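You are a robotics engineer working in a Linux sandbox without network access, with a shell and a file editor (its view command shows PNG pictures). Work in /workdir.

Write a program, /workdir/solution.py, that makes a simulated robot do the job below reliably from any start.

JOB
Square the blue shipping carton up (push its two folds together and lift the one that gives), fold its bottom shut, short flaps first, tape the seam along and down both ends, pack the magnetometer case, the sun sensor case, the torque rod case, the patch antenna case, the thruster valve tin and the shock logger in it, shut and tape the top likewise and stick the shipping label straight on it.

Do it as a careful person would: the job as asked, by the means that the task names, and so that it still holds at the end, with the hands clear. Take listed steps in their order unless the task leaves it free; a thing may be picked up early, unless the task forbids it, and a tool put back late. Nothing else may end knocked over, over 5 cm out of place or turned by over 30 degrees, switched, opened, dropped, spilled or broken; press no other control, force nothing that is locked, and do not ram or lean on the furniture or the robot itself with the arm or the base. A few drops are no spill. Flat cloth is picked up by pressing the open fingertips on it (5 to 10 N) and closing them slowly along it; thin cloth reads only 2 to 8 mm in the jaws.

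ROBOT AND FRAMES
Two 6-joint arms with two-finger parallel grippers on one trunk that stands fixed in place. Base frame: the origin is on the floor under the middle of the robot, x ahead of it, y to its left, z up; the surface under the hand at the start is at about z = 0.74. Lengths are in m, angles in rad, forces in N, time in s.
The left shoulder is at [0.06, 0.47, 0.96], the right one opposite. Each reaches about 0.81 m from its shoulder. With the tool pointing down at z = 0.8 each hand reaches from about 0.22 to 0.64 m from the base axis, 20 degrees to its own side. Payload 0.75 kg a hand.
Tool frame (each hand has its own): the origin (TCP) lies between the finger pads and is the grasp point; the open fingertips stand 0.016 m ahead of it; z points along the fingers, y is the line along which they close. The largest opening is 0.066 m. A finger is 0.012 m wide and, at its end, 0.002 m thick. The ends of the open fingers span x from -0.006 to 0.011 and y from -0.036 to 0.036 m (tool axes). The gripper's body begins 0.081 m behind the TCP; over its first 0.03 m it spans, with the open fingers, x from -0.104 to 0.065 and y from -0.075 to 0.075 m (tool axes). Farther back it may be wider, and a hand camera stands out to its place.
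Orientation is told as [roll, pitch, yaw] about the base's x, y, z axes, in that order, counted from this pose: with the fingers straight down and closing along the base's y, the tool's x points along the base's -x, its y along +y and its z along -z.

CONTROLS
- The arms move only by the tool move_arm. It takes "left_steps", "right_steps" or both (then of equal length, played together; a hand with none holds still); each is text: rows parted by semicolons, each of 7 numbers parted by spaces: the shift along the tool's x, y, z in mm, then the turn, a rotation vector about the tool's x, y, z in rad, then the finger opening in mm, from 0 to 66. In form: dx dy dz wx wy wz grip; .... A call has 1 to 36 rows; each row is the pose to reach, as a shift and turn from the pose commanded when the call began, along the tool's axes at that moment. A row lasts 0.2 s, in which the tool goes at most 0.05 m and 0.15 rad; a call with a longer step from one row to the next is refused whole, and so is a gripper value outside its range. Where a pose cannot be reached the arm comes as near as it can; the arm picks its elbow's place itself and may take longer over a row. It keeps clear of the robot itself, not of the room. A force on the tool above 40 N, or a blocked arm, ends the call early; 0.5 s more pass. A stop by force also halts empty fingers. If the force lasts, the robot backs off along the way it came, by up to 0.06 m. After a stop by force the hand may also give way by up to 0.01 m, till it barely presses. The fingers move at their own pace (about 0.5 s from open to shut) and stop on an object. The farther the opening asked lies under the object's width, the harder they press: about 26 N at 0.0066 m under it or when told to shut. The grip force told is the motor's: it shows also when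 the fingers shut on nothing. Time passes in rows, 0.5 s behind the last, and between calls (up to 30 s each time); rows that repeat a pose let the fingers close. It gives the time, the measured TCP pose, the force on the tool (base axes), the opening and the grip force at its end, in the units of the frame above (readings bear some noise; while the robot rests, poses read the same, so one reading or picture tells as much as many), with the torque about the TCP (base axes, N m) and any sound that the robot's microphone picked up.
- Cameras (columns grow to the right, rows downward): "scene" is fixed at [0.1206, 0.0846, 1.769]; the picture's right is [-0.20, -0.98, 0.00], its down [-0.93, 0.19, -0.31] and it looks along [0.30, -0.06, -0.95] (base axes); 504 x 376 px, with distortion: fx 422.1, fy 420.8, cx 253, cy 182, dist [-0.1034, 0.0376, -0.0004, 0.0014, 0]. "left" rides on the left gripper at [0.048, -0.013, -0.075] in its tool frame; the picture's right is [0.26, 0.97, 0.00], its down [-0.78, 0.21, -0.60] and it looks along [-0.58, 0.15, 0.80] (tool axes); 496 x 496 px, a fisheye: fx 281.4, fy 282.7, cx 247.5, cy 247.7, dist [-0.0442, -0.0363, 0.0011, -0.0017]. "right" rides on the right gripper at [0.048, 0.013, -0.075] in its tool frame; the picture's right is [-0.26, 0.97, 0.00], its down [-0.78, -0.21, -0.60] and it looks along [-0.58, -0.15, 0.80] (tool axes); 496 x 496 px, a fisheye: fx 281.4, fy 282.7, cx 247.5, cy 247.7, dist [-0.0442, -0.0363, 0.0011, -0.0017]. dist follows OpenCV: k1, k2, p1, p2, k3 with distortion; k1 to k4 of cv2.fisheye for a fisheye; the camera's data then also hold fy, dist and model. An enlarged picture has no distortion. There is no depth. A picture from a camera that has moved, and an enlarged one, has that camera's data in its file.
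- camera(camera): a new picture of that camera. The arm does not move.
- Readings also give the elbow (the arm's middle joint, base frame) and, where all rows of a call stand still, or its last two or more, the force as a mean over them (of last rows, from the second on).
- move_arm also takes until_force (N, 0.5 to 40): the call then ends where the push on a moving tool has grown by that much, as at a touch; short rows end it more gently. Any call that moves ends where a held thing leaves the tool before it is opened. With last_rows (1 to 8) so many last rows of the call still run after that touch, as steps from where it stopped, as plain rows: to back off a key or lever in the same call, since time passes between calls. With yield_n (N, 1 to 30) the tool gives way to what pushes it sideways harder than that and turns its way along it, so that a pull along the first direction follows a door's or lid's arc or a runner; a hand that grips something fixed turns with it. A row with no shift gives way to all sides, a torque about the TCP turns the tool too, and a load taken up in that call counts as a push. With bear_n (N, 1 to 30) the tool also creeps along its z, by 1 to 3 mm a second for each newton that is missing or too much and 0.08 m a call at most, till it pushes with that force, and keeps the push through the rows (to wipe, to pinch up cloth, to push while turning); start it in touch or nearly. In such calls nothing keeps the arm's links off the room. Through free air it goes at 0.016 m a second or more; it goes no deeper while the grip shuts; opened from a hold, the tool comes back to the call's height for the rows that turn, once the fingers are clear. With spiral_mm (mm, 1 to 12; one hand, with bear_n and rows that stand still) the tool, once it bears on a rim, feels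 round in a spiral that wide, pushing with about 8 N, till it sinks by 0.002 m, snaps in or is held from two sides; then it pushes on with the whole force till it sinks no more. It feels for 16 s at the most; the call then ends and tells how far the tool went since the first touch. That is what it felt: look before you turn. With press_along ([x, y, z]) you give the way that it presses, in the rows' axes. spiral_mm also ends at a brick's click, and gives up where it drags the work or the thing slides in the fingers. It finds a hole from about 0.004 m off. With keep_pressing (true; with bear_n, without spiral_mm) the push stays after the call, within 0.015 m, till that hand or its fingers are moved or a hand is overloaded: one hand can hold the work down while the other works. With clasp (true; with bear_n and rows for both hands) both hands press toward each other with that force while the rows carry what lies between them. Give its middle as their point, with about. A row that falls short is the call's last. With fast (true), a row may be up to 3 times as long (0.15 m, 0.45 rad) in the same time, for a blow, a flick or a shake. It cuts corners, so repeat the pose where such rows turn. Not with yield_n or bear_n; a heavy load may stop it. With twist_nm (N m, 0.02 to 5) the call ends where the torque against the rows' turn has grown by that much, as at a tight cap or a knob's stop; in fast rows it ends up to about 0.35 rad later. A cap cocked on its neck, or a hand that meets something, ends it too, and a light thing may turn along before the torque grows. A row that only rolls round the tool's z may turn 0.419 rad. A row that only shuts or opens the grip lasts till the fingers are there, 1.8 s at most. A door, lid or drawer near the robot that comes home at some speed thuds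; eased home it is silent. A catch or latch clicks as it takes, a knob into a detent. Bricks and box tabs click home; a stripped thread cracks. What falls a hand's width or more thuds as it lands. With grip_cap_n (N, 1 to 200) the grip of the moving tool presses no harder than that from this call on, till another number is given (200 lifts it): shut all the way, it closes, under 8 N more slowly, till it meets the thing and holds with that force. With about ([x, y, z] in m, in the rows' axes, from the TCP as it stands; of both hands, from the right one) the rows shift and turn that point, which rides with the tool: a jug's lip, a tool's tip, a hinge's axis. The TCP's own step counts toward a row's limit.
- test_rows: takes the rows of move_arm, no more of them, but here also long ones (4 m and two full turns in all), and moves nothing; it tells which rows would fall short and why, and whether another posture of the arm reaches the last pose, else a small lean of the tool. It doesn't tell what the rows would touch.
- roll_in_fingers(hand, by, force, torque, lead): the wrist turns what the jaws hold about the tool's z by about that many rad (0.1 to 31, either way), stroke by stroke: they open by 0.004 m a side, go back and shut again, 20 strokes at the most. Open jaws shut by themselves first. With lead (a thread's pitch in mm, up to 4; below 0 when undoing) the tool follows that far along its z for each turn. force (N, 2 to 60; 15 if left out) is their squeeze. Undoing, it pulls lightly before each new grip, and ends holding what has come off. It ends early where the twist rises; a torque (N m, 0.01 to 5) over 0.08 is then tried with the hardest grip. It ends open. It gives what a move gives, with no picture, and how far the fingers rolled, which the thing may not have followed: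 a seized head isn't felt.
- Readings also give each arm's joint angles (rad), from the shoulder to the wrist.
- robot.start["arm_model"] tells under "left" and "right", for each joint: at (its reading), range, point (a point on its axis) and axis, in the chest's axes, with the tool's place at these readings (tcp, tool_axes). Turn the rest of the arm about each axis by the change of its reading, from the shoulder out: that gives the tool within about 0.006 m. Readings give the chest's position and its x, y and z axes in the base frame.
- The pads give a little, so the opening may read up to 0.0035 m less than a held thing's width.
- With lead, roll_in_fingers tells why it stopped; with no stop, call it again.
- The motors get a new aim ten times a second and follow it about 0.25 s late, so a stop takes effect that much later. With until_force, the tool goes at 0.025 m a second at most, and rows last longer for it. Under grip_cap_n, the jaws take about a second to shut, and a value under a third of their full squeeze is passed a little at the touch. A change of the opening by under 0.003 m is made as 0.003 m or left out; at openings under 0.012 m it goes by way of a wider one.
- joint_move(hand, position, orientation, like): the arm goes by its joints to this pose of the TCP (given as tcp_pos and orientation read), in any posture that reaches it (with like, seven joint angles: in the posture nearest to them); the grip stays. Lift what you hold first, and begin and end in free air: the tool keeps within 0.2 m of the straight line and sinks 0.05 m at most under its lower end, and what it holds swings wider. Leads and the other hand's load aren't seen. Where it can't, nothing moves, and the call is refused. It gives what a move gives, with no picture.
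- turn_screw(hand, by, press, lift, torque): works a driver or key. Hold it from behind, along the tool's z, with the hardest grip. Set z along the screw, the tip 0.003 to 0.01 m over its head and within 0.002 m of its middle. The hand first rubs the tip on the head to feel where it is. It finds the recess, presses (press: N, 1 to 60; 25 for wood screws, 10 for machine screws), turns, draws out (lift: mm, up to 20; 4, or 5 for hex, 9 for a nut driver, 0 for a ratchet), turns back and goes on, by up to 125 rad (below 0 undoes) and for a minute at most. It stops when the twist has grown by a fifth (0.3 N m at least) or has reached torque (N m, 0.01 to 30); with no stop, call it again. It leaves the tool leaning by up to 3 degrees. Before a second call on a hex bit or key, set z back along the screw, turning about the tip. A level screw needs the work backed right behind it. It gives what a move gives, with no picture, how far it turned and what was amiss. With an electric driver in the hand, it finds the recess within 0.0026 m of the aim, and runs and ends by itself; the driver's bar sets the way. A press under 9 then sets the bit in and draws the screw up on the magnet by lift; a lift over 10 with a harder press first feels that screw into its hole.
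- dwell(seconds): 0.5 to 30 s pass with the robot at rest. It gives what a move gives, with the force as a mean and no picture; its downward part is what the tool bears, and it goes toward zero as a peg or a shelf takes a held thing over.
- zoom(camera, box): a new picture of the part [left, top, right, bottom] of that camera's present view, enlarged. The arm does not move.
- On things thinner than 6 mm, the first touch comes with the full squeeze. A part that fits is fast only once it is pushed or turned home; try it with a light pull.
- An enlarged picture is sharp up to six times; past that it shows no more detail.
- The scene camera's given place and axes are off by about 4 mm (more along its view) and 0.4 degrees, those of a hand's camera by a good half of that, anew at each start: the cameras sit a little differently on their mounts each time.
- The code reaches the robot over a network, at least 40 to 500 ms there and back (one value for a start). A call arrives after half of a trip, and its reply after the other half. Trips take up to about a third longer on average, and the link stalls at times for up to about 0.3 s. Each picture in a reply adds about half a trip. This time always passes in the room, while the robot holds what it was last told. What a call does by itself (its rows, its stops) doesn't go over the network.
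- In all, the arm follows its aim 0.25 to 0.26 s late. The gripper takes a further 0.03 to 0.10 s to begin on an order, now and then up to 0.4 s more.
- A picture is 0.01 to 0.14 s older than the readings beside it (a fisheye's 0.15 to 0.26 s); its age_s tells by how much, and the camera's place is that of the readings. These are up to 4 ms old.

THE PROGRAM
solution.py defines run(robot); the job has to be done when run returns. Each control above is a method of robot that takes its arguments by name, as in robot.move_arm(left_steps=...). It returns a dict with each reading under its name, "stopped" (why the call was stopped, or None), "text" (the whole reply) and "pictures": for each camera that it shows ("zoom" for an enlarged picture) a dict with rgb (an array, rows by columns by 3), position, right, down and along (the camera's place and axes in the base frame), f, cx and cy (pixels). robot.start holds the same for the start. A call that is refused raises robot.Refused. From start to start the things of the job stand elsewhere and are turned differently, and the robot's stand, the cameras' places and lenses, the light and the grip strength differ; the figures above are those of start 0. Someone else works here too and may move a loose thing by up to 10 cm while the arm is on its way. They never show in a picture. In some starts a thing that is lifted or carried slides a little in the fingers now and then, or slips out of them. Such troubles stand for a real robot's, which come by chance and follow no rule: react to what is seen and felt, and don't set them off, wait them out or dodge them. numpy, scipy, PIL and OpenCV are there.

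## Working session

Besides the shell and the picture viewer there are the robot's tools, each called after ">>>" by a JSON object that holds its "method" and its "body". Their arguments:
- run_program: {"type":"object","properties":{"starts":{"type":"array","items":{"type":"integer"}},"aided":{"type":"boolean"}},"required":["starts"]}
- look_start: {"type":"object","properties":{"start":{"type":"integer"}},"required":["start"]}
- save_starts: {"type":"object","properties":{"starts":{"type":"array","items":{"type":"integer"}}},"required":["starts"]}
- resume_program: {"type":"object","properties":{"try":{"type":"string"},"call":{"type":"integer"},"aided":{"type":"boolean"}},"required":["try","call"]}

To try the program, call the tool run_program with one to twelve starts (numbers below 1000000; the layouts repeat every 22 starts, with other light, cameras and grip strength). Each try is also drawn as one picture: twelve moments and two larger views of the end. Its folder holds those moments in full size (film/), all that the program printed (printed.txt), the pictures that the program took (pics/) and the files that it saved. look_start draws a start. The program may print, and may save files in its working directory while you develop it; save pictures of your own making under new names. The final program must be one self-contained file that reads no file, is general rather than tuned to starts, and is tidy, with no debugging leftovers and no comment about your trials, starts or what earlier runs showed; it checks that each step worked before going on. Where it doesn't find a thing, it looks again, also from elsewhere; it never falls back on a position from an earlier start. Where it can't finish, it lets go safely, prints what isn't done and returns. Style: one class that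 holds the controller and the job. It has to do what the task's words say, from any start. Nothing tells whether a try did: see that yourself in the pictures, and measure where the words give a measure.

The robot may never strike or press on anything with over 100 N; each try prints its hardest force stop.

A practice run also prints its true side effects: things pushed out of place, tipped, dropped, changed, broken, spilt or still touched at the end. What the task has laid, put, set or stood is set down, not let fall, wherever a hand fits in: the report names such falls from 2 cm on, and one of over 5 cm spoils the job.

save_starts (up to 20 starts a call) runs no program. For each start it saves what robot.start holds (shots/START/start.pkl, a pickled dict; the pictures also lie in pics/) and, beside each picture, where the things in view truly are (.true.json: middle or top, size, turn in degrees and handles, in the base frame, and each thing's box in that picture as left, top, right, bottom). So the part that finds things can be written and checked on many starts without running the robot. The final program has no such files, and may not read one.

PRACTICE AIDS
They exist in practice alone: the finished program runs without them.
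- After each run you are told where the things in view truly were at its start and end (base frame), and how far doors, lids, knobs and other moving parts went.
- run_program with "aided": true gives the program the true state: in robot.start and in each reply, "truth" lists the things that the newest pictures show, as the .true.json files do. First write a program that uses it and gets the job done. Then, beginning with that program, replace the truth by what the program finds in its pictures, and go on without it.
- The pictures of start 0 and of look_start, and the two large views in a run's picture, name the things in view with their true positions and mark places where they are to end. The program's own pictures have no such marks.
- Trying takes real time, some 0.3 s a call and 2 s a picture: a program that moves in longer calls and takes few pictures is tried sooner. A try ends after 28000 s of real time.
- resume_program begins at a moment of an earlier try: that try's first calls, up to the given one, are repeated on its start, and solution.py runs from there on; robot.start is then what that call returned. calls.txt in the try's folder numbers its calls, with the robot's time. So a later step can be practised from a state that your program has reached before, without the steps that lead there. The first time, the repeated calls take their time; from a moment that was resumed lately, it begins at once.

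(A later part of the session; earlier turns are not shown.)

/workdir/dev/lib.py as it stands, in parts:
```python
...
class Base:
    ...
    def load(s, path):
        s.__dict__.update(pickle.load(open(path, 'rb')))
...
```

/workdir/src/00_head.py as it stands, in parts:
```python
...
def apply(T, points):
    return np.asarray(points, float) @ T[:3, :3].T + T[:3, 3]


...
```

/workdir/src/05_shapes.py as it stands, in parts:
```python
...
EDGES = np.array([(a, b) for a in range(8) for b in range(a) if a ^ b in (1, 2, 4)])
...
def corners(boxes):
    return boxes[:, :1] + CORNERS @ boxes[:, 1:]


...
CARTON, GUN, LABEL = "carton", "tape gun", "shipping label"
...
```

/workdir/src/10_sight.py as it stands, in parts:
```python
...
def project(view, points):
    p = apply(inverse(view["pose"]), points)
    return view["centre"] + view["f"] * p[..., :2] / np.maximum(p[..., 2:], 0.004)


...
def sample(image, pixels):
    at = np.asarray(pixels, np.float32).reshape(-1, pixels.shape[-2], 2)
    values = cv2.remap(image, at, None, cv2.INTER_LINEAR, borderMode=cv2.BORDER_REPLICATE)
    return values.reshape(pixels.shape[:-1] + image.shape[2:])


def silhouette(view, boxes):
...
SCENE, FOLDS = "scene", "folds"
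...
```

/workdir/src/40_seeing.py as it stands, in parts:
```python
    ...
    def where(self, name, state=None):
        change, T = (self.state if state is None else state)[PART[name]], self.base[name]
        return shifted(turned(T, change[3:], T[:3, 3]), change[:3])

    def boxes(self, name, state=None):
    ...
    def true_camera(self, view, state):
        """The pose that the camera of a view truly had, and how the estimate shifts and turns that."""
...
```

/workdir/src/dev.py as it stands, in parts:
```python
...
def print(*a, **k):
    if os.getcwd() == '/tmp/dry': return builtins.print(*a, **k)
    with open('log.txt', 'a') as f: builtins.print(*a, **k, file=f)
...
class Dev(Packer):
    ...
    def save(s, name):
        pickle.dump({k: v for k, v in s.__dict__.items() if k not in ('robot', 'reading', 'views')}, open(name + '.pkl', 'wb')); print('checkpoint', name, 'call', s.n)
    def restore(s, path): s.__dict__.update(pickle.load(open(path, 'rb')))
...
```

>>> {"method": "run_program", "body": {"starts": [4,17,9,13,7,2], "aided": true}}

```text
start 4: the program crashed; ended at 11 s after 10 calls; force stops 0; side effects: none; picture: runs/054_start4/film.png
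truly, at the start (base frame, m): blue shipping carton middle [0.355, 0.014, 0.742], turned -77.0 degrees; magnetometer case middle [0.452, 0.347, 0.754], turned 130.0 degrees; blue shipping carton inside top [0.311, 0.004, 0.828], turned -77.0 degrees; sun sensor case middle [0.295, 0.361, 0.753], turned -83.0 degrees; torque rod case middle [0.651, 0.191, 0.754], turned -94.0 degrees; patch antenna case middle [0.435, 0.251, 0.751], turned -99.0 degrees; thruster valve tin middle [0.584, 0.301, 0.756], turned -6.0 degrees; shock logger middle [0.367, 0.467, 0.75], turned 113.0 degrees; shipping label middle [0.728, -0.36, 0.815], turned -74.0 degrees; blue shipping carton left wall middle [0.347, 0.048, 0.749], turned to 2.0 degrees (shut 90.0, open 0.0); blue shipping carton back wall middle [0.392, -0.152, 0.752], turned to 178.0 degrees (shut 90.0, open 0.0); blue shipping carton front bottom flap middle [0.263, -0.007, 0.742], turned to 0.0 degrees (shut 90.0, open 0.0); blue shipping carton left bottom flap middle [0.259, 0.028, 0.749], turned to 0.0 degrees (shut 90.0, open 0.0); blue shipping carton back bottom flap middle [0.301, -0.173, 0.752], turned to 0.0 degrees (shut 90.0, open 0.0); blue shipping carton front top flap middle [0.446, 0.034, 0.742], turned to 0.0 degrees (shut 90.0, open 0.0); blue shipping carton left top flap middle [0.435, 0.068, 0.749], turned to 0.0 degrees (shut 90.0, open 0.0)
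truly, at the end (base frame, m): blue shipping carton middle [0.355, 0.014, 0.742], turned -77.0 degrees; magnetometer case middle [0.452, 0.347, 0.754], turned 130.0 degrees; blue shipping carton inside top [0.311, 0.004, 0.828], turned -77.0 degrees; sun sensor case middle [0.295, 0.361, 0.753], turned -83.0 degrees; torque rod case middle [0.651, 0.191, 0.754], turned -94.0 degrees; patch antenna case middle [0.435, 0.251, 0.751], turned -99.0 degrees; thruster valve tin middle [0.584, 0.301, 0.756], turned -6.0 degrees; shock logger middle [0.367, 0.467, 0.75], turned 113.0 degrees; shipping label middle [0.728, -0.36, 0.815], turned -74.0 degrees
truly, parts that move: blue shipping carton left wall turns from 90 (shut) to 0 (open) degrees: 2 at the start, 2 to 2 on the way, 2 at the end; blue shipping carton back wall turns from 90 (shut) to 0 (open) degrees: 178 at the start, 178 to 178 on the way, 178 at the end; blue shipping carton front bottom flap turns from 90 (shut) to 0 (open) degrees: 0 at the start, 0 to 0 on the way, 0 at the end; blue shipping carton left bottom flap turns from 90 (shut) to 0 (open) degrees: 0 at the start, 0 to 0 on the way, 0 at the end; blue shipping carton back bottom flap turns from 90 (shut) to 0 (open) degrees: 0 at the start, 0 to 0 on the way, 0 at the end; blue shipping carton front top flap turns from 90 (shut) to 0 (open) degrees: 0 at the start, 0 to 0 on the way, 0 at the end; blue shipping carton left top flap turns from 90 (shut) to 0 (open) degrees: 0 at the start, 0 to 0 on the way, 0 at the end
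Traceback (most recent call last):
  File "solution.py", line 752, in run
    t = s.truth[n]; s.expect(n, upright(t['centre'], rad(t['yaw'] + 90 * (n == LABEL)))); D[n, SCENE] = s.view(SCENE, corners(s.boxes(n)), 0.04)
        ~~~~~~~^^^
KeyError: 'tape gun'

start 17: the program ran to its end; ended at 93 s after 63 calls; force stops 0; side effects: none; picture: runs/054_start17/film.png
truly, at the start (base frame, m): blue shipping carton middle [0.501, -0.066, 0.742], turned -78.0 degrees; magnetometer case middle [0.482, 0.399, 0.754], turned 148.0 degrees; blue shipping carton inside top [0.457, -0.075, 0.828], turned -78.0 degrees; sun sensor case middle [0.303, 0.098, 0.753], turned -88.0 degrees; torque rod case middle [0.502, 0.192, 0.754], turned 58.0 degrees; patch antenna case middle [0.373, 0.236, 0.751], turned 124.0 degrees; thruster valve tin middle [0.568, 0.302, 0.756], turned -62.0 degrees; shock logger middle [0.382, 0.395, 0.75], turned -60.0 degrees; shipping label middle [0.682, -0.435, 0.815], turned -72.0 degrees; blue shipping carton left bottom flap middle [0.406, -0.051, 0.749], turned to 0.0 degrees (shut 90.0, open 0.0); blue shipping carton front bottom flap middle [0.409, -0.086, 0.742], turned to 0.0 degrees (shut 90.0, open 0.0); blue shipping carton back bottom flap middle [0.444, -0.252, 0.752], turned to 0.0 degrees (shut 90.0, open 0.0); blue shipping carton left wall middle [0.494, -0.032, 0.749], turned to 2.0 degrees (shut 90.0, open 0.0); blue shipping carton back wall middle [0.536, -0.232, 0.752], turned to 178.0 degrees (shut 90.0, open 0.0); blue shipping carton left top flap middle [0.582, -0.013, 0.749], turned to 0.0 degrees (shut 90.0, open 0.0); blue shipping carton front top flap middle [0.593, -0.047, 0.742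], turned to 0.0 degrees (shut 90.0, open 0.0)
truly, at the end (base frame, m): blue shipping carton middle [0.501, -0.066, 0.742], turned -78.0 degrees; magnetometer case middle [0.482, 0.399, 0.754], turned 148.0 degrees; blue shipping carton inside top [0.457, -0.075, 0.828], turned -78.0 degrees; sun sensor case middle [0.303, 0.098, 0.753], turned -88.0 degrees; torque rod case middle [0.502, 0.192, 0.754], turned 58.0 degrees; patch antenna case middle [0.373, 0.236, 0.751], turned 124.0 degrees; thruster valve tin middle [0.568, 0.302, 0.756], turned -62.0 degrees; shock logger middle [0.382, 0.395, 0.75], turned -60.0 degrees; shipping label middle [0.682, -0.435, 0.815], turned -72.0 degrees
truly, parts that move: blue shipping carton left bottom flap turns from 90 (shut) to 0 (open) degrees: 0 at the start, 0 to 0 on the way, 0 at the end; blue shipping carton front bottom flap turns from 90 (shut) to 0 (open) degrees: 0 at the start, 0 to 0 on the way, 0 at the end; blue shipping carton back bottom flap turns from 90 (shut) to 0 (open) degrees: 0 at the start, 0 to 0 on the way, 0 at the end; blue shipping carton left wall turns from 90 (shut) to 0 (open) degrees: 2 at the start, 2 to 2 on the way, 2 at the end; blue shipping carton back wall turns from 90 (shut) to 0 (open) degrees: 178 at the start, 178 to 178 on the way, 178 at the end; blue shipping carton left top flap turns from 90 (shut) to 0 (open) degrees: 0 at the start, 0 to 0 on the way, 0 at the end; blue shipping carton front top flap turns from 90 (shut) to 0 (open) degrees: 0 at the start, 0 to 0 on the way, 0 at the end; blue shipping carton back top flap turns from 90 (shut) to 0 (open) degrees: 0 at the start, 0 to 0 on the way, 0 at the end

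start 9: the program ran to its end; ended at 98 s after 63 calls; force stops 0; side effects: none; picture: runs/054_start9/film.png
truly, at the start (base frame, m): blue shipping carton middle [0.349, -0.078, 0.742], turned -73.0 degrees; magnetometer case middle [0.572, -0.044, 0.754], turned -29.0 degrees; blue shipping carton inside top [0.306, -0.091, 0.828], turned -73.0 degrees; sun sensor case middle [0.438, 0.152, 0.753], turned 23.0 degrees; torque rod case middle [0.387, 0.322, 0.754], turned -88.0 degrees; patch antenna case middle [0.525, 0.33, 0.751], turned 83.0 degrees; thruster valve tin middle [0.591, 0.186, 0.756], turned 72.0 degrees; shock logger middle [0.433, 0.23, 0.75], turned 7.0 degrees; shipping label middle [0.687, -0.4, 0.815], turned -109.0 degrees; blue shipping carton left bottom flap middle [0.252, -0.07, 0.749], turned to 0.0 degrees (shut 90.0, open 0.0); blue shipping carton front bottom flap middle [0.259, -0.105, 0.742], turned to 0.0 degrees (shut 90.0, open 0.0); blue shipping carton left wall middle [0.338, -0.044, 0.749], turned to 2.0 degrees (shut 90.0, open 0.0); blue shipping carton left top flap middle [0.425, -0.019, 0.749], turned to 0.0 degrees (shut 90.0, open 0.0); blue shipping carton back bottom flap middle [0.307, -0.268, 0.752], turned to 0.0 degrees (shut 90.0, open 0.0); blue shipping carton front top flap middle [0.438, -0.051, 0.742], turned to 0.0 degrees (shut 90.0, open 0.0); blue shipping carton back wall middle [0.397, -0.241, 0.752], turned to 178.0 degrees (shut 90.0, open 0.0)
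truly, at the end (base frame, m): blue shipping carton middle [0.349, -0.078, 0.742], turned -73.0 degrees; magnetometer case middle [0.572, -0.044, 0.754], turned -29.0 degrees; blue shipping carton inside top [0.306, -0.091, 0.828], turned -73.0 degrees; sun sensor case middle [0.438, 0.152, 0.753], turned 23.0 degrees; torque rod case middle [0.387, 0.322, 0.754], turned -88.0 degrees; patch antenna case middle [0.525, 0.33, 0.751], turned 83.0 degrees; thruster valve tin middle [0.591, 0.186, 0.756], turned 72.0 degrees; shock logger middle [0.433, 0.23, 0.75], turned 7.0 degrees; shipping label middle [0.687, -0.4, 0.815], turned -109.0 degrees
truly, parts that move: blue shipping carton left bottom flap turns from 90 (shut) to 0 (open) degrees: 0 at the start, 0 to 0 on the way, 0 at the end; blue shipping carton front bottom flap turns from 90 (shut) to 0 (open) degrees: 0 at the start, 0 to 0 on the way, 0 at the end; blue shipping carton left wall turns from 90 (shut) to 0 (open) degrees: 2 at the start, 2 to 2 on the way, 2 at the end; blue shipping carton left top flap turns from 90 (shut) to 0 (open) degrees: 0 at the start, 0 to 0 on the way, 0 at the end; blue shipping carton back bottom flap turns from 90 (shut) to 0 (open) degrees: 0 at the start, 0 to 0 on the way, 0 at the end; blue shipping carton front top flap turns from 90 (shut) to 0 (open) degrees: 0 at the start, 0 to 0 on the way, 0 at the end; blue shipping carton back wall turns from 90 (shut) to 0 (open) degrees: 178 at the start, 178 to 178 on the way, 178 at the end; blue shipping carton back top flap turns from 90 (shut) to 0 (open) degrees: 0 at the start, 0 to 0 on the way, 0 at the end

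start 13: the program ran to its end; ended at 109 s after 63 calls; force stops 0; side effects: none; picture: runs/054_start13/film.png
truly, at the start (base frame, m): blue shipping carton middle [0.42, -0.145, 0.742], turned -90.0 degrees; magnetometer case middle [0.44, 0.094, 0.754], turned -1.0 degrees; blue shipping carton inside top [0.375, -0.145, 0.828], turned -90.0 degrees; sun sensor case middle [0.282, 0.02, 0.753], turned 94.0 degrees; torque rod case middle [0.677, -0.176, 0.754], turned 80.0 degrees; patch antenna case middle [0.598, -0.082, 0.751], turned 155.0 degrees; thruster valve tin middle [0.552, 0.23, 0.756], turned 157.0 degrees; shock logger middle [0.469, 0.225, 0.75], turned 51.0 degrees; shipping label middle [0.685, -0.55, 0.815], turned -90.0 degrees; blue shipping carton back wall middle [0.42, -0.315, 0.752], turned to 178.0 degrees (shut 90.0, open 0.0); blue shipping carton back bottom flap middle [0.326, -0.315, 0.752], turned to 0.0 degrees (shut 90.0, open 0.0); blue shipping carton back top flap middle [0.514, -0.315, 0.752], turned to 0.0 degrees (shut 90.0, open 0.0); blue shipping carton front bottom flap middle [0.326, -0.145, 0.742], turned to 0.0 degrees (shut 90.0, open 0.0); blue shipping carton left wall middle [0.42, -0.11, 0.749], turned to 2.0 degrees (shut 90.0, open 0.0); blue shipping carton left bottom flap middle [0.33, -0.11, 0.749], turned to 0.0 degrees (shut 90.0, open 0.0); blue shipping carton front top flap middle [0.514, -0.145, 0.742], turned to 0.0 degrees (shut 90.0, open 0.0)
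truly, at the end (base frame, m): blue shipping carton middle [0.42, -0.145, 0.742], turned -90.0 degrees; magnetometer case middle [0.44, 0.094, 0.754], turned -1.0 degrees; blue shipping carton inside top [0.375, -0.145, 0.828], turned -90.0 degrees; sun sensor case middle [0.282, 0.02, 0.753], turned 94.0 degrees; torque rod case middle [0.677, -0.176, 0.754], turned 80.0 degrees; patch antenna case middle [0.598, -0.082, 0.751], turned 155.0 degrees; thruster valve tin middle [0.552, 0.23, 0.756], turned 157.0 degrees; shock logger middle [0.469, 0.225, 0.75], turned 51.0 degrees; shipping label middle [0.685, -0.55, 0.815], turned -90.0 degrees; red tape gun middle [0.438, -0.568, 0.769], turned 5.0 degrees; blue shipping carton right bottom flap middle [0.33, -0.35, 0.745], turned to -0.0 degrees (shut 90.0, open 0.0)
truly, parts that move: blue shipping carton back wall turns from 90 (shut) to 0 (open) degrees: 178 at the start, 178 to 178 on the way, 178 at the end; blue shipping carton back bottom flap turns from 90 (shut) to 0 (open) degrees: 0 at the start, 0 to 0 on the way, 0 at the end; blue shipping carton back top flap turns from 90 (shut) to 0 (open) degrees: 0 at the start, 0 to 0 on the way, 0 at the end; blue shipping carton front bottom flap turns from 90 (shut) to 0 (open) degrees: 0 at the start, 0 to 0 on the way, 0 at the end; blue shipping carton left wall turns from 90 (shut) to 0 (open) degrees: 2 at the start, 2 to 2 on the way, 2 at the end; blue shipping carton left bottom flap turns from 90 (shut) to 0 (open) degrees: 0 at the start, 0 to 0 on the way, 0 at the end; blue shipping carton front top flap turns from 90 (shut) to 0 (open) degrees: 0 at the start, 0 to 0 on the way, 0 at the end; blue shipping carton left top flap turns from 90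 (shut) to 0 (open) degrees: 0 at the start, 0 to 0 on the way, 0 at the end

start 7: the program crashed; ended at 12 s after 10 calls; force stops 0; side effects: none; picture: runs/054_start7/film.png
truly, at the start (base frame, m): blue shipping carton middle [0.379, 0.074, 0.742], turned -55.0 degrees; magnetometer case middle [0.307, 0.268, 0.754], turned -166.0 degrees; blue shipping carton inside top [0.342, 0.049, 0.828], turned -55.0 degrees; sun sensor case middle [0.552, 0.356, 0.753], turned 92.0 degrees; torque rod case middle [0.553, 0.223, 0.754], turned 79.0 degrees; patch antenna case middle [0.644, 0.179, 0.751], turned -129.0 degrees; thruster valve tin middle [0.355, 0.476, 0.756], turned 112.0 degrees; shock logger middle [0.286, 0.362, 0.75], turned 60.0 degrees; shipping label middle [0.67, -0.311, 0.815], turned -101.0 degrees; blue shipping carton front bottom flap middle [0.301, 0.02, 0.742], turned to 0.0 degrees (shut 90.0, open 0.0); blue shipping carton left bottom flap middle [0.285, 0.052, 0.749], turned to 0.0 degrees (shut 90.0, open 0.0); blue shipping carton back bottom flap middle [0.398, -0.119, 0.752], turned to 0.0 degrees (shut 90.0, open 0.0); blue shipping carton left wall middle [0.359, 0.103, 0.749], turned to 2.0 degrees (shut 90.0, open 0.0); blue shipping carton back wall middle [0.475, -0.066, 0.752], turned to 178.0 degrees (shut 90.0, open 0.0); blue shipping carton left top flap middle [0.432, 0.154, 0.749], turned to 0.0 degrees (shut 90.0, open 0.0); blue shipping carton front top flap middle [0.456, 0.127, 0.742], turned to 0.0 degrees (shut 90.0, open 0.0)
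truly, at the end (base frame, m): blue shipping carton middle [0.379, 0.074, 0.742], turned -55.0 degrees; magnetometer case middle [0.307, 0.268, 0.754], turned -166.0 degrees; blue shipping carton inside top [0.342, 0.049, 0.828], turned -55.0 degrees; sun sensor case middle [0.552, 0.356, 0.753], turned 92.0 degrees; torque rod case middle [0.553, 0.223, 0.754], turned 79.0 degrees; patch antenna case middle [0.644, 0.179, 0.751], turned -129.0 degrees; thruster valve tin middle [0.355, 0.476, 0.756], turned 112.0 degrees; shock logger middle [0.286, 0.362, 0.75], turned 60.0 degrees; shipping label middle [0.67, -0.311, 0.815], turned -101.0 degrees
truly, parts that move: blue shipping carton front bottom flap turns from 90 (shut) to 0 (open) degrees: 0 at the start, 0 to 0 on the way, 0 at the end; blue shipping carton left bottom flap turns from 90 (shut) to 0 (open) degrees: 0 at the start, 0 to 0 on the way, 0 at the end; blue shipping carton back bottom flap turns from 90 (shut) to 0 (open) degrees: 0 at the start, 0 to 0 on the way, 0 at the end; blue shipping carton left wall turns from 90 (shut) to 0 (open) degrees: 2 at the start, 2 to 2 on the way, 2 at the end; blue shipping carton back wall turns from 90 (shut) to 0 (open) degrees: 178 at the start, 178 to 178 on the way, 178 at the end; blue shipping carton left top flap turns from 90 (shut) to 0 (open) degrees: 0 at the start, 0 to 0 on the way, 0 at the end; blue shipping carton front top flap turns from 90 (shut) to 0 (open) degrees: 0 at the start, 0 to 0 on the way, 0 at the end
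Traceback (most recent call last):
  File "solution.py", line 752, in run
    t = s.truth[n]; s.expect(n, upright(t['centre'], rad(t['yaw'] + 90 * (n == LABEL)))); D[n, SCENE] = s.view(SCENE, corners(s.boxes(n)), 0.04)
        ~~~~~~~^^^
KeyError: 'tape gun'

start 2: the program crashed; ended at 11 s after 10 calls; force stops 0; side effects: none; picture: runs/054_start2/film.png
truly, at the start (base frame, m): blue shipping carton middle [0.418, 0.073, 0.742], turned -103.0 degrees; magnetometer case middle [0.372, 0.307, 0.754], turned 64.0 degrees; blue shipping carton inside top [0.374, 0.083, 0.828], turned -103.0 degrees; sun sensor case middle [0.615, 0.26, 0.753], turned -177.0 degrees; torque rod case middle [0.668, 0.43, 0.754], turned -19.0 degrees; patch antenna case middle [0.534, 0.288, 0.751], turned 175.0 degrees; thruster valve tin middle [0.454, 0.323, 0.756], turned -95.0 degrees; shock logger middle [0.411, 0.509, 0.75], turned -163.0 degrees; shipping label middle [0.696, -0.345, 0.815], turned -66.0 degrees; blue shipping carton back bottom flap middle [0.288, -0.072, 0.752], turned to 0.0 degrees (shut 90.0, open 0.0); blue shipping carton back wall middle [0.38, -0.093, 0.752], turned to 178.0 degrees (shut 90.0, open 0.0); blue shipping carton front bottom flap middle [0.326, 0.094, 0.742], turned to 0.0 degrees (shut 90.0, open 0.0); blue shipping carton left bottom flap middle [0.338, 0.127, 0.749], turned to 0.0 degrees (shut 90.0, open 0.0); blue shipping carton back top flap middle [0.471, -0.114, 0.752], turned to 0.0 degrees (shut 90.0, open 0.0); blue shipping carton left wall middle [0.426, 0.107, 0.749], turned to 2.0 degrees (shut 90.0, open 0.0); blue shipping carton front top flap middle [0.509, 0.052, 0.742], turned to 0.0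 degrees (shut 90.0, open 0.0)
truly, at the end (base frame, m): blue shipping carton middle [0.418, 0.073, 0.742], turned -103.0 degrees; magnetometer case middle [0.372, 0.307, 0.754], turned 64.0 degrees; blue shipping carton inside top [0.374, 0.083, 0.828], turned -103.0 degrees; sun sensor case middle [0.615, 0.26, 0.753], turned -177.0 degrees; torque rod case middle [0.668, 0.43, 0.754], turned -19.0 degrees; patch antenna case middle [0.534, 0.288, 0.751], turned 175.0 degrees; thruster valve tin middle [0.454, 0.323, 0.756], turned -95.0 degrees; shock logger middle [0.411, 0.509, 0.75], turned -163.0 degrees; shipping label middle [0.696, -0.345, 0.815], turned -66.0 degrees
truly, parts that move: blue shipping carton back bottom flap turns from 90 (shut) to 0 (open) degrees: 0 at the start, 0 to 0 on the way, 0 at the end; blue shipping carton back wall turns from 90 (shut) to 0 (open) degrees: 178 at the start, 178 to 178 on the way, 178 at the end; blue shipping carton front bottom flap turns from 90 (shut) to 0 (open) degrees: 0 at the start, 0 to 0 on the way, 0 at the end; blue shipping carton left bottom flap turns from 90 (shut) to 0 (open) degrees: 0 at the start, 0 to 0 on the way, 0 at the end; blue shipping carton back top flap turns from 90 (shut) to 0 (open) degrees: 0 at the start, 0 to 0 on the way, 0 at the end; blue shipping carton left wall turns from 90 (shut) to 0 (open) degrees: 2 at the start, 2 to 2 on the way, 2 at the end; blue shipping carton front top flap turns from 90 (shut) to 0 (open) degrees: 0 at the start, 0 to 0 on the way, 0 at the end; blue shipping carton left top flap turns from 90 (shut) to 0 (open) degrees: 0 at the start, 0 to 0 on the way, 0 at the end
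Traceback (most recent call last):
  File "solution.py", line 752, in run
    t = s.truth[n]; s.expect(n, upright(t['centre'], rad(t['yaw'] + 90 * (n == LABEL)))); D[n, SCENE] = s.view(SCENE, corners(s.boxes(n)), 0.04)
        ~~~~~~~^^^
KeyError: 'tape gun'
```

```bash
cd /workdir; for d in $(ls -d runs/* | tail -6); do echo $d; cut -c1-170 $d/log.txt | sed 's/fit carton//; s/\[2. 0. 0. 0. 0.\]//' | grep -v '^\[..\] t=\|checkp'; done
```

```text
runs/054_start13
  [13]  scene 1.00 [ 0.427 -0.236  0.742] 90.0  
  [16]  left 0.99 [ 0.425 -0.236  0.742] 90.0  [ 0.6  0.1  0.  -1.7 -0.7 -1.7]
  [19]  left 1.00 [ 0.422 -0.236  0.742] 90.1  [ 0.6 -0.1 -0.2 -1.3 -0.3 -2.1]
  [22]  left 1.00 [ 0.421 -0.236  0.742] 90.1  [ 0.5 -0.  -0.1 -1.5 -0.5 -2.1]
  [25]  left 1.02 [ 0.421 -0.235  0.742] 90.1  [ 0.2 -0.1 -0.1 -1.5 -0.1 -2.1]
  [41]  right 0.99 [ 0.419 -0.235  0.742] 90.0  [-0.5 -0.  -0.3 -0.3  0.1 -2.2]
  [44]  right 0.97 [ 0.42  -0.235  0.742] 90.1  [-0.4  0.  -0.2 -0.2 -0.2 -2.2]
  [47]  right 0.97 [ 0.42  -0.234  0.742] 90.0  [-0.1 -0.1 -0.1 -0.3 -0.3 -1.8]
  [50]  right 1.00 [ 0.421 -0.233  0.742] 90.0  [-0.   0.2 -0.1 -0.5 -0.4 -1.7]
[-0.8  2.2  7.7 -8.9 -1.3  0.5] [ 0.7 -3.2]
runs/054_start17
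  [13]  scene 0.82 [ 0.525 -0.153  0.742] 101.9  
  [16]  left 0.97 [ 0.522 -0.154  0.742] 101.9  [ 0.6  0.2  0.1 -1.8  0.5  0.2]
  [19]  left 0.98 [ 0.519 -0.152  0.742] 101.8  [ 0.8  0.  -0.1 -1.7  1.1  0.3]
  [22]  left 0.99 [ 0.519 -0.152  0.742] 101.8  [ 0.8  0.1 -0.1 -1.9  1.   0.3]
  [25]  left 1.00 [ 0.518 -0.152  0.742] 101.8  [ 0.6 -0.1 -0.1 -2.   1.2  0.3]
  [47]  right 0.99 [ 0.515 -0.153  0.742] 101.6  [-0.9 -0.2 -0.3  2.   1.  -1.2]
  [50]  right 0.92 [ 0.516 -0.152  0.742] 101.6  [-1.1 -0.1 -0.2  2.2  1.  -1.5]
  [53]  right 1.00 [ 0.517 -0.151  0.742] 101.7  [-1.1 -0.4  0.1  2.4  0.4 -1.5]
  [56]  right 1.00 [ 0.517 -0.151  0.742] 101.7  [-0.9 -0.1  0.2  2.4  0.3 -1.4]
[ 1.8  4.4  5.7  3.2  8.9 -1.7] [-1.8 -1.7]
runs/054_start2
runs/054_start4
runs/054_start7
runs/054_start9
  [13]  scene 0.99 [ 0.37  -0.152  0.742] 106.2  
  [16]  left 0.99 [ 0.371 -0.156  0.742] 106.1  [ 0.7  0.1  0.1 -1.3 -0.9 -3.5]
  [19]  left 0.99 [ 0.37  -0.16   0.742] 106.3  [ 0.2 -0.1  0.1 -1.  -1.5 -4.2]
  [22]  left 0.99 [ 0.369 -0.16   0.742] 106.3  [-0.   0.1  0.1 -1.1 -1.4 -4.4]
  [25]  left 1.00 [ 0.371 -0.16   0.742] 106.3  [-0.1  0.2  0.1 -0.8 -1.3 -4.1]
  [44]  right 1.00 [ 0.371 -0.16   0.742] 106.3  [-0.1 -0.  -0.   0.1 -0.8 -0.3]
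  [47]  right 0.93 [ 0.372 -0.16   0.742] 106.3  [ 0.   0.  -0.   0.3 -1.  -0.2]
  [50]  right 1.01 [ 0.373 -0.159  0.742] 106.3  [-0.  -0.1 -0.1  0.3 -1.4 -0.2]
  [53]  right 0.98 [ 0.374 -0.159  0.742] 106.4  [ 0.2  0.2  0.2  0.  -1.4 -0.2]
[ 1.8 -0.8  5.9  1.3  4.5 -3.5] [0.  0.4]cut: runs/054_start2/log.txt: No such file or directory
cut: runs/054_start4/log.txt: No such file or directory
cut: runs/054_start7/log.txt: No such file or directory
```

```bash
cd /workdir; cat > /tmp/v.py <<'E'
import pickle,sys,numpy as np,cv2
from PIL import Image
rows=[]
for st in (9,13,17):
    D=pickle.load(open(f'runs/054_start{st}/data.pkl','rb'))['D']
    for sc in (1,0):
        ims=[cv2.resize(v['rgb'],(250,187 if sc else 250),interpolation=cv2.INTER_AREA) for k,v in sorted(((k,v) for k,v in D.items() if isinstance(k,tuple) and (k[1]=='scene')==sc),key=lambda kv:kv[0])]
        ims+=[ims[0]*0]*(8-len(ims)); rows.append(np.hstack(ims))
Image.fromarray(np.vstack(rows)).save('/tmp/a.png')
E
python3 /tmp/v.py
```

```text
(no output)
```

View /tmp/a.png

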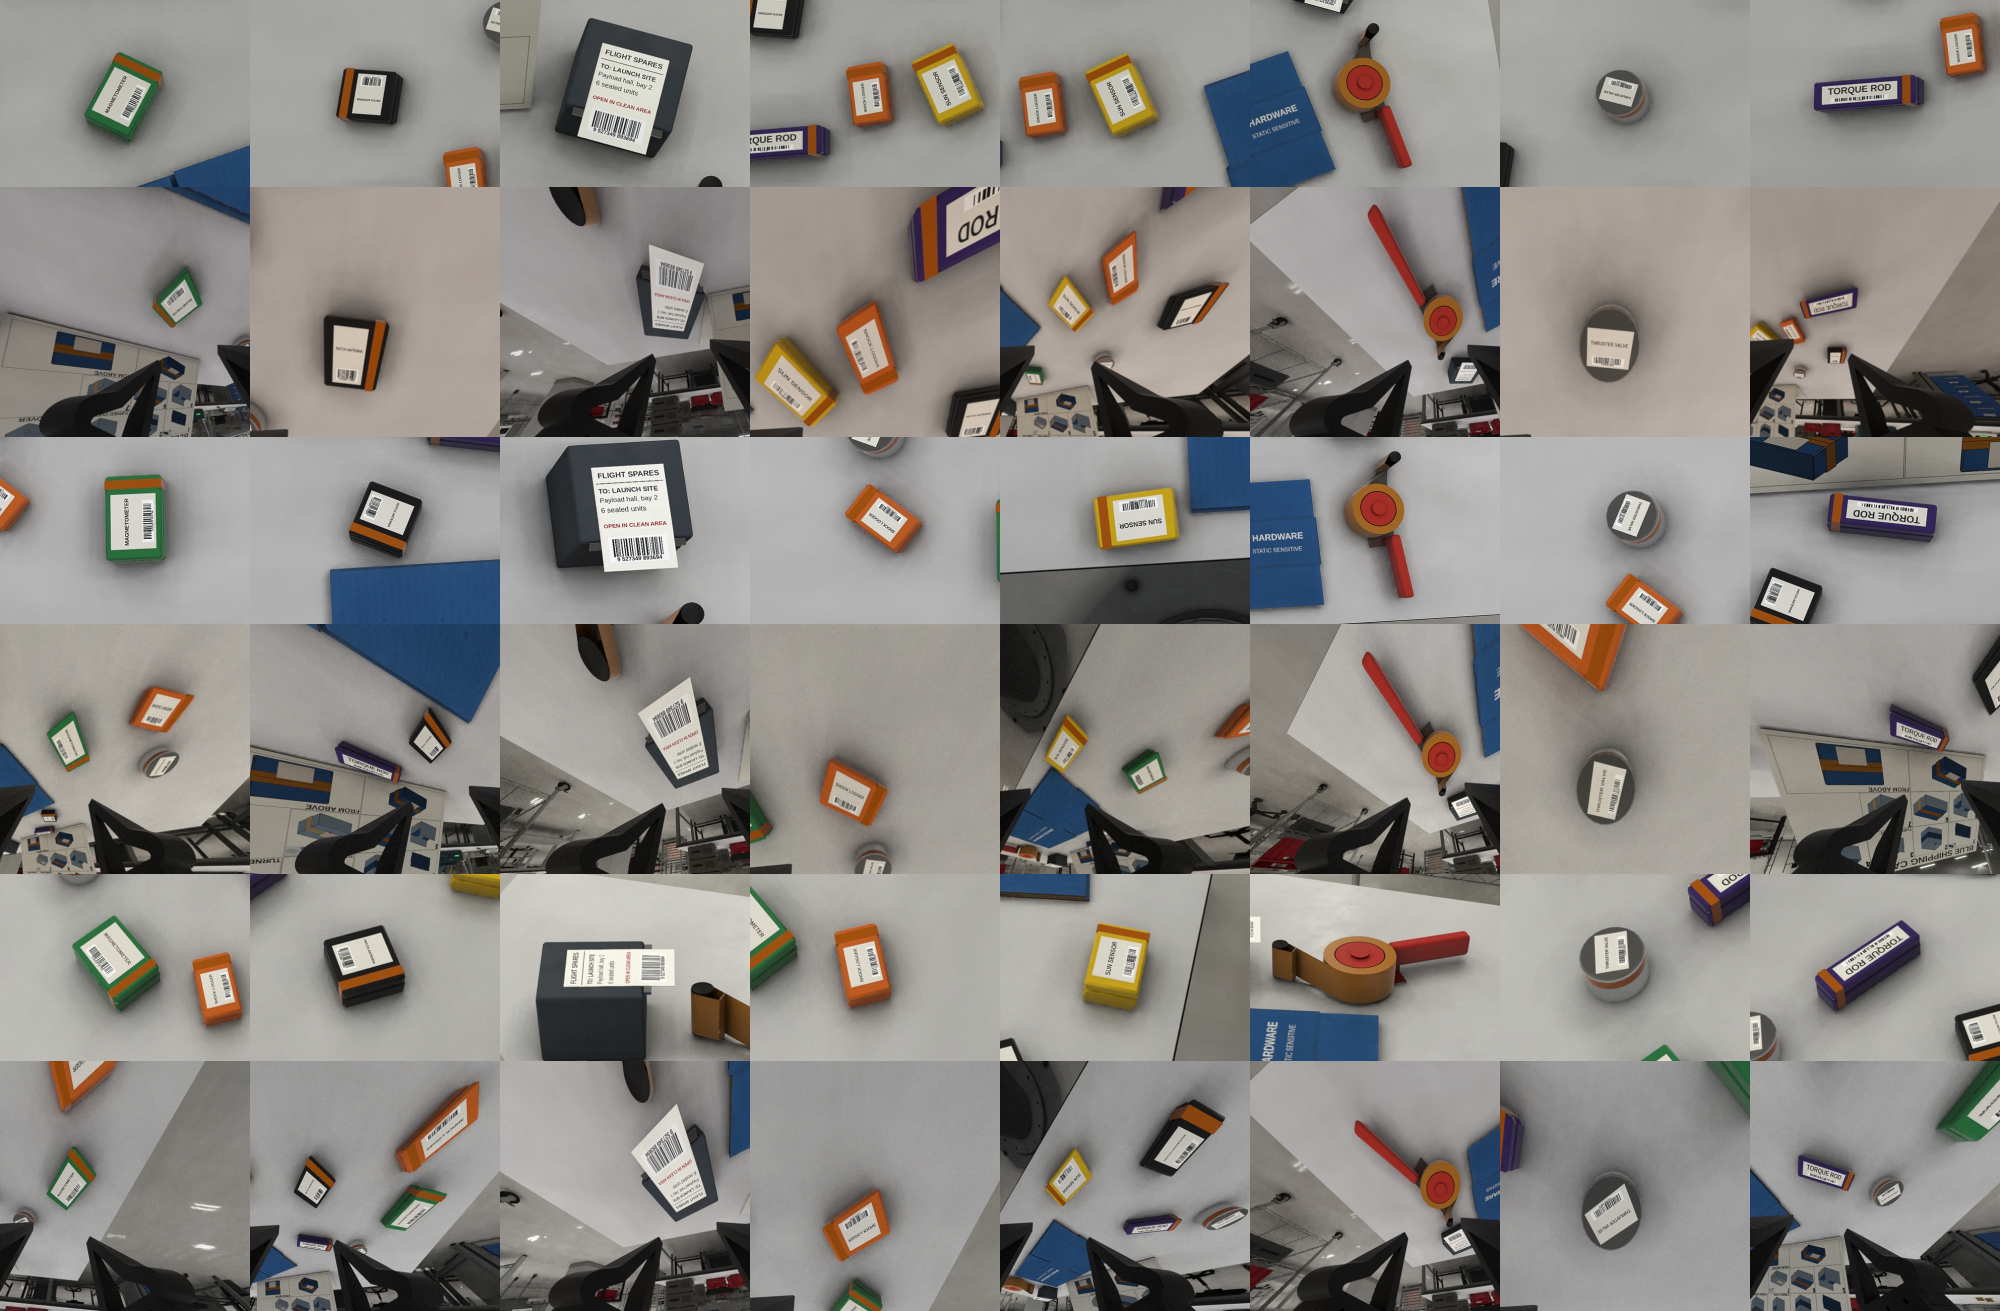

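```bash
cd /workdir; cat > dev/off.py <<'E'
# offline helpers: exec this, then s = loaded(path)
import runpy,pickle,sys,os
os.makedirs('/tmp/dry',exist_ok=True); os.chdir('/tmp/dry')
import glob as _g
exec(''.join(open(f).read() for f in sorted(_g.glob('/workdir/src/[0-8][0-9]_*.py')))+open('/workdir/src/dev.py').read())
def loaded(path):
    s=Dev.__new__(Dev); s.views=[]; s.restore('/workdir/runs/'+path); return s
def sheet(ims,cols,scale=1,path='/tmp/a.png'):
    H=max(i.shape[0] for i in ims); W=max(i.shape[1] for i in ims); ims=[cv2.copyMakeBorder(i,0,H-i.shape[0],0,W-i.shape[1],0) for i in ims]; ims+=[ims[0]*0]*(-len(ims)%cols)
    m=np.vstack([np.hstack(ims[i:i+cols]) for i in range(0,len(ims),cols)]); Image.fromarray(cv2.resize(m,None,fx=scale,fy=scale,interpolation=cv2.INTER_AREA)).save(path)
def wire(v,boxes,k=1):
    im=cv2.resize(v['rgb'],None,fx=k,fy=k,interpolation=cv2.INTER_CUBIC)
    for a,b in (project(v,corners(boxes)[:,EDGES].reshape(-1,2,3))+0.5)*k-0.5: cv2.line(im,tuple(np.round(a*4).astype(int).tolist()),tuple(np.round(b*4).astype(int).tolist()),(0,255,0),1,shift=2)
    return im
def ortho(v,T,z,sx,sy,res):
    X,Y=np.meshgrid(np.arange(-sx,sx,res),np.arange(sy,-sy,-res)); P=apply(T,np.stack([X,Y,0*X],2)); P[...,2]=z; im=sample(v['rgb'],project(v,P))
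    for x in np.arange(-0.3,0.3,0.02):
        for y in np.arange(-0.3,0.3,0.02): cv2.circle(im,(int(round((x+sx)/res)),int(round((sy-y)/res))),3 if abs(x)+abs(y)<1e-6 else 1,(0,255,0),-1)
    return im
E
cat > /tmp/v.py <<'E'
exec(open('/workdir/dev/off.py').read())
ims=[]
for st in (9,13,17):
    s=loaded(f'054_start{st}/data.pkl')
    for k,v in s.D.items():
        v['pose']=s.true_camera(v,s.state)[0]
        if not isinstance(k,tuple) or k[0]==LABEL: continue
        m=silhouette(v,s.boxes(k[0]))>0; f=v['rgb'].astype(np.float32); white=np.median(f[~m],0); hsv=cv2.cvtColor(f/white.astype(np.float32),cv2.COLOR_RGB2HSV)[m]
        sat=hsv[:,1]>0.35
        if st!=13: print(st,k[0][:8],k[1][:2],white,'h',np.round(np.percentile((hsv[sat,0]+30)%360-30,[10,50,90])) if sat.sum()>20 else '', 's',np.round(np.percentile(hsv[:,1],[50,80]),2),'v',np.round(np.percentile(hsv[:,2],[10,30,90]),2))
    v=s.D[GUN,SCENE]; G=s.where(GUN)
    if st!=9: ims+=[ortho(v,G,0.79,0.18,0.1,0.0005),wire(v,s.boxes(GUN)[[0,1,7,13,15]],1.4)]
    else: ims+=[ortho(v,G,0.745,0.18,0.1,0.0005),ortho(s.D[LABEL,SCENE],s.where(LABEL),0.815,0.18,0.1,0.0005)]
sheet(ims,2)
E
python3 /tmp/v.py
```

```text
9 magnetom sc [158. 158. 154.] h [ 27. 137. 139.] s [0.19 0.61] v [0.48 0.61 1.26]
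9 sun sens sc [157. 157. 153.] h [27. 46. 48.] s [0.46 0.85] v [0.63 0.9  1.27]
9 torque r sc [156. 156. 152.] h [ 27. 256. 258.] s [0.14 0.57] v [0.39 0.47 1.28]
9 patch an sc [163. 163. 159.] h [24. 27. 27.] s [0.04 0.07] v [0.16 0.18 1.23]
9 thruster sc [160. 161. 157.] h [17. 19. 20.] s [0.02 0.05] v [0.45 0.47 1.23]
9 shock lo sc [154. 152. 148.] h [19. 22. 27.] s [0.6  0.81] v [0.64 0.91 1.29]
9 tape gun sc [158. 158. 154.] h [ 3.  4. 32.] s [0.76 0.77] v [0.41 0.61 0.96]
9 sun sens le [160. 149. 140.] h [29. 46. 48.] s [0.2  0.83] v [0.8  0.99 1.3 ]
9 torque r le [154. 144. 135.] h [ 22. 257. 262.] s [0.07 0.51] v [0.43 0.49 1.27]
9 patch an le [169. 159. 150.] h [23. 27. 28.] s [0.04 0.14] v [0.16 0.25 1.23]
9 thruster le [172. 162. 153.] h  s [0.03 0.04] v [0.39 0.43 1.21]
9 shock lo le [154. 143. 135.] h [20. 23. 27.] s [0.47 0.82] v [0.78 0.96 1.3 ]
9 magnetom ri [140. 136. 131.] h [ 27. 139. 142.] s [0.13 0.59] v [0.53 0.62 1.32]
9 tape gun ri [134. 128. 125.] h [ 3.  4. 32.] s [0.75 0.76] v [0.72 0.99 1.11]
17 magnetom sc [178. 176. 171.] h [ 27. 135. 138.] s [0.18 0.6 ] v [0.4  0.6  1.25]
17 sun sens sc [167. 166. 160.] h [28. 46. 48.] s [0.7  0.84] v [0.65 0.89 1.31]
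17 torque r sc [176. 174. 169.] h [ 25. 256. 259.] s [0.32 0.53] v [0.28 0.36 1.26]
17 patch an sc [175. 173. 168.] h [24. 27. 28.] s [0.04 0.09] v [0.16 0.18 1.26]
17 thruster sc [178. 176. 171.] h [19. 21. 23.] s [0.03 0.05] v [0.44 0.51 1.24]
17 shock lo sc [174. 173. 167.] h [19. 22. 27.] s [0.64 0.81] v [0.6  0.91 1.28]
17 tape gun sc [180. 179. 173.] h [ 3. 28. 31.] s [0.65 0.69] v [0.47 0.54 0.96]
17 magnetom le [133. 130. 125.] h [ 28. 135. 141.] s [0.07 0.62] v [0.68 0.8  1.48]
17 sun sens le [139. 138. 136.] h [29. 47. 48.] s [0.11 0.84] v [0.83 1.06 1.36]
17 torque r le [148. 147. 146.] h [ 25. 256. 260.] s [0.09 0.55] v [0.44 0.53 1.36]
17 patch an le [152. 150. 149.] h [24. 28. 29.] s [0.04 0.71] v [0.16 0.39 1.3 ]
17 thruster le [147. 147. 146.] h  s [0.04 0.05] v [0.39 0.44 1.3 ]
17 shock lo le [154. 154. 153.] h [20. 22. 27.] s [0.37 0.82] v [0.82 0.94 1.28]
17 tape gun ri [143. 139. 135.] h [ 3.  4. 33.] s [0.76 0.77] v [0.63 0.93 1.05]
```

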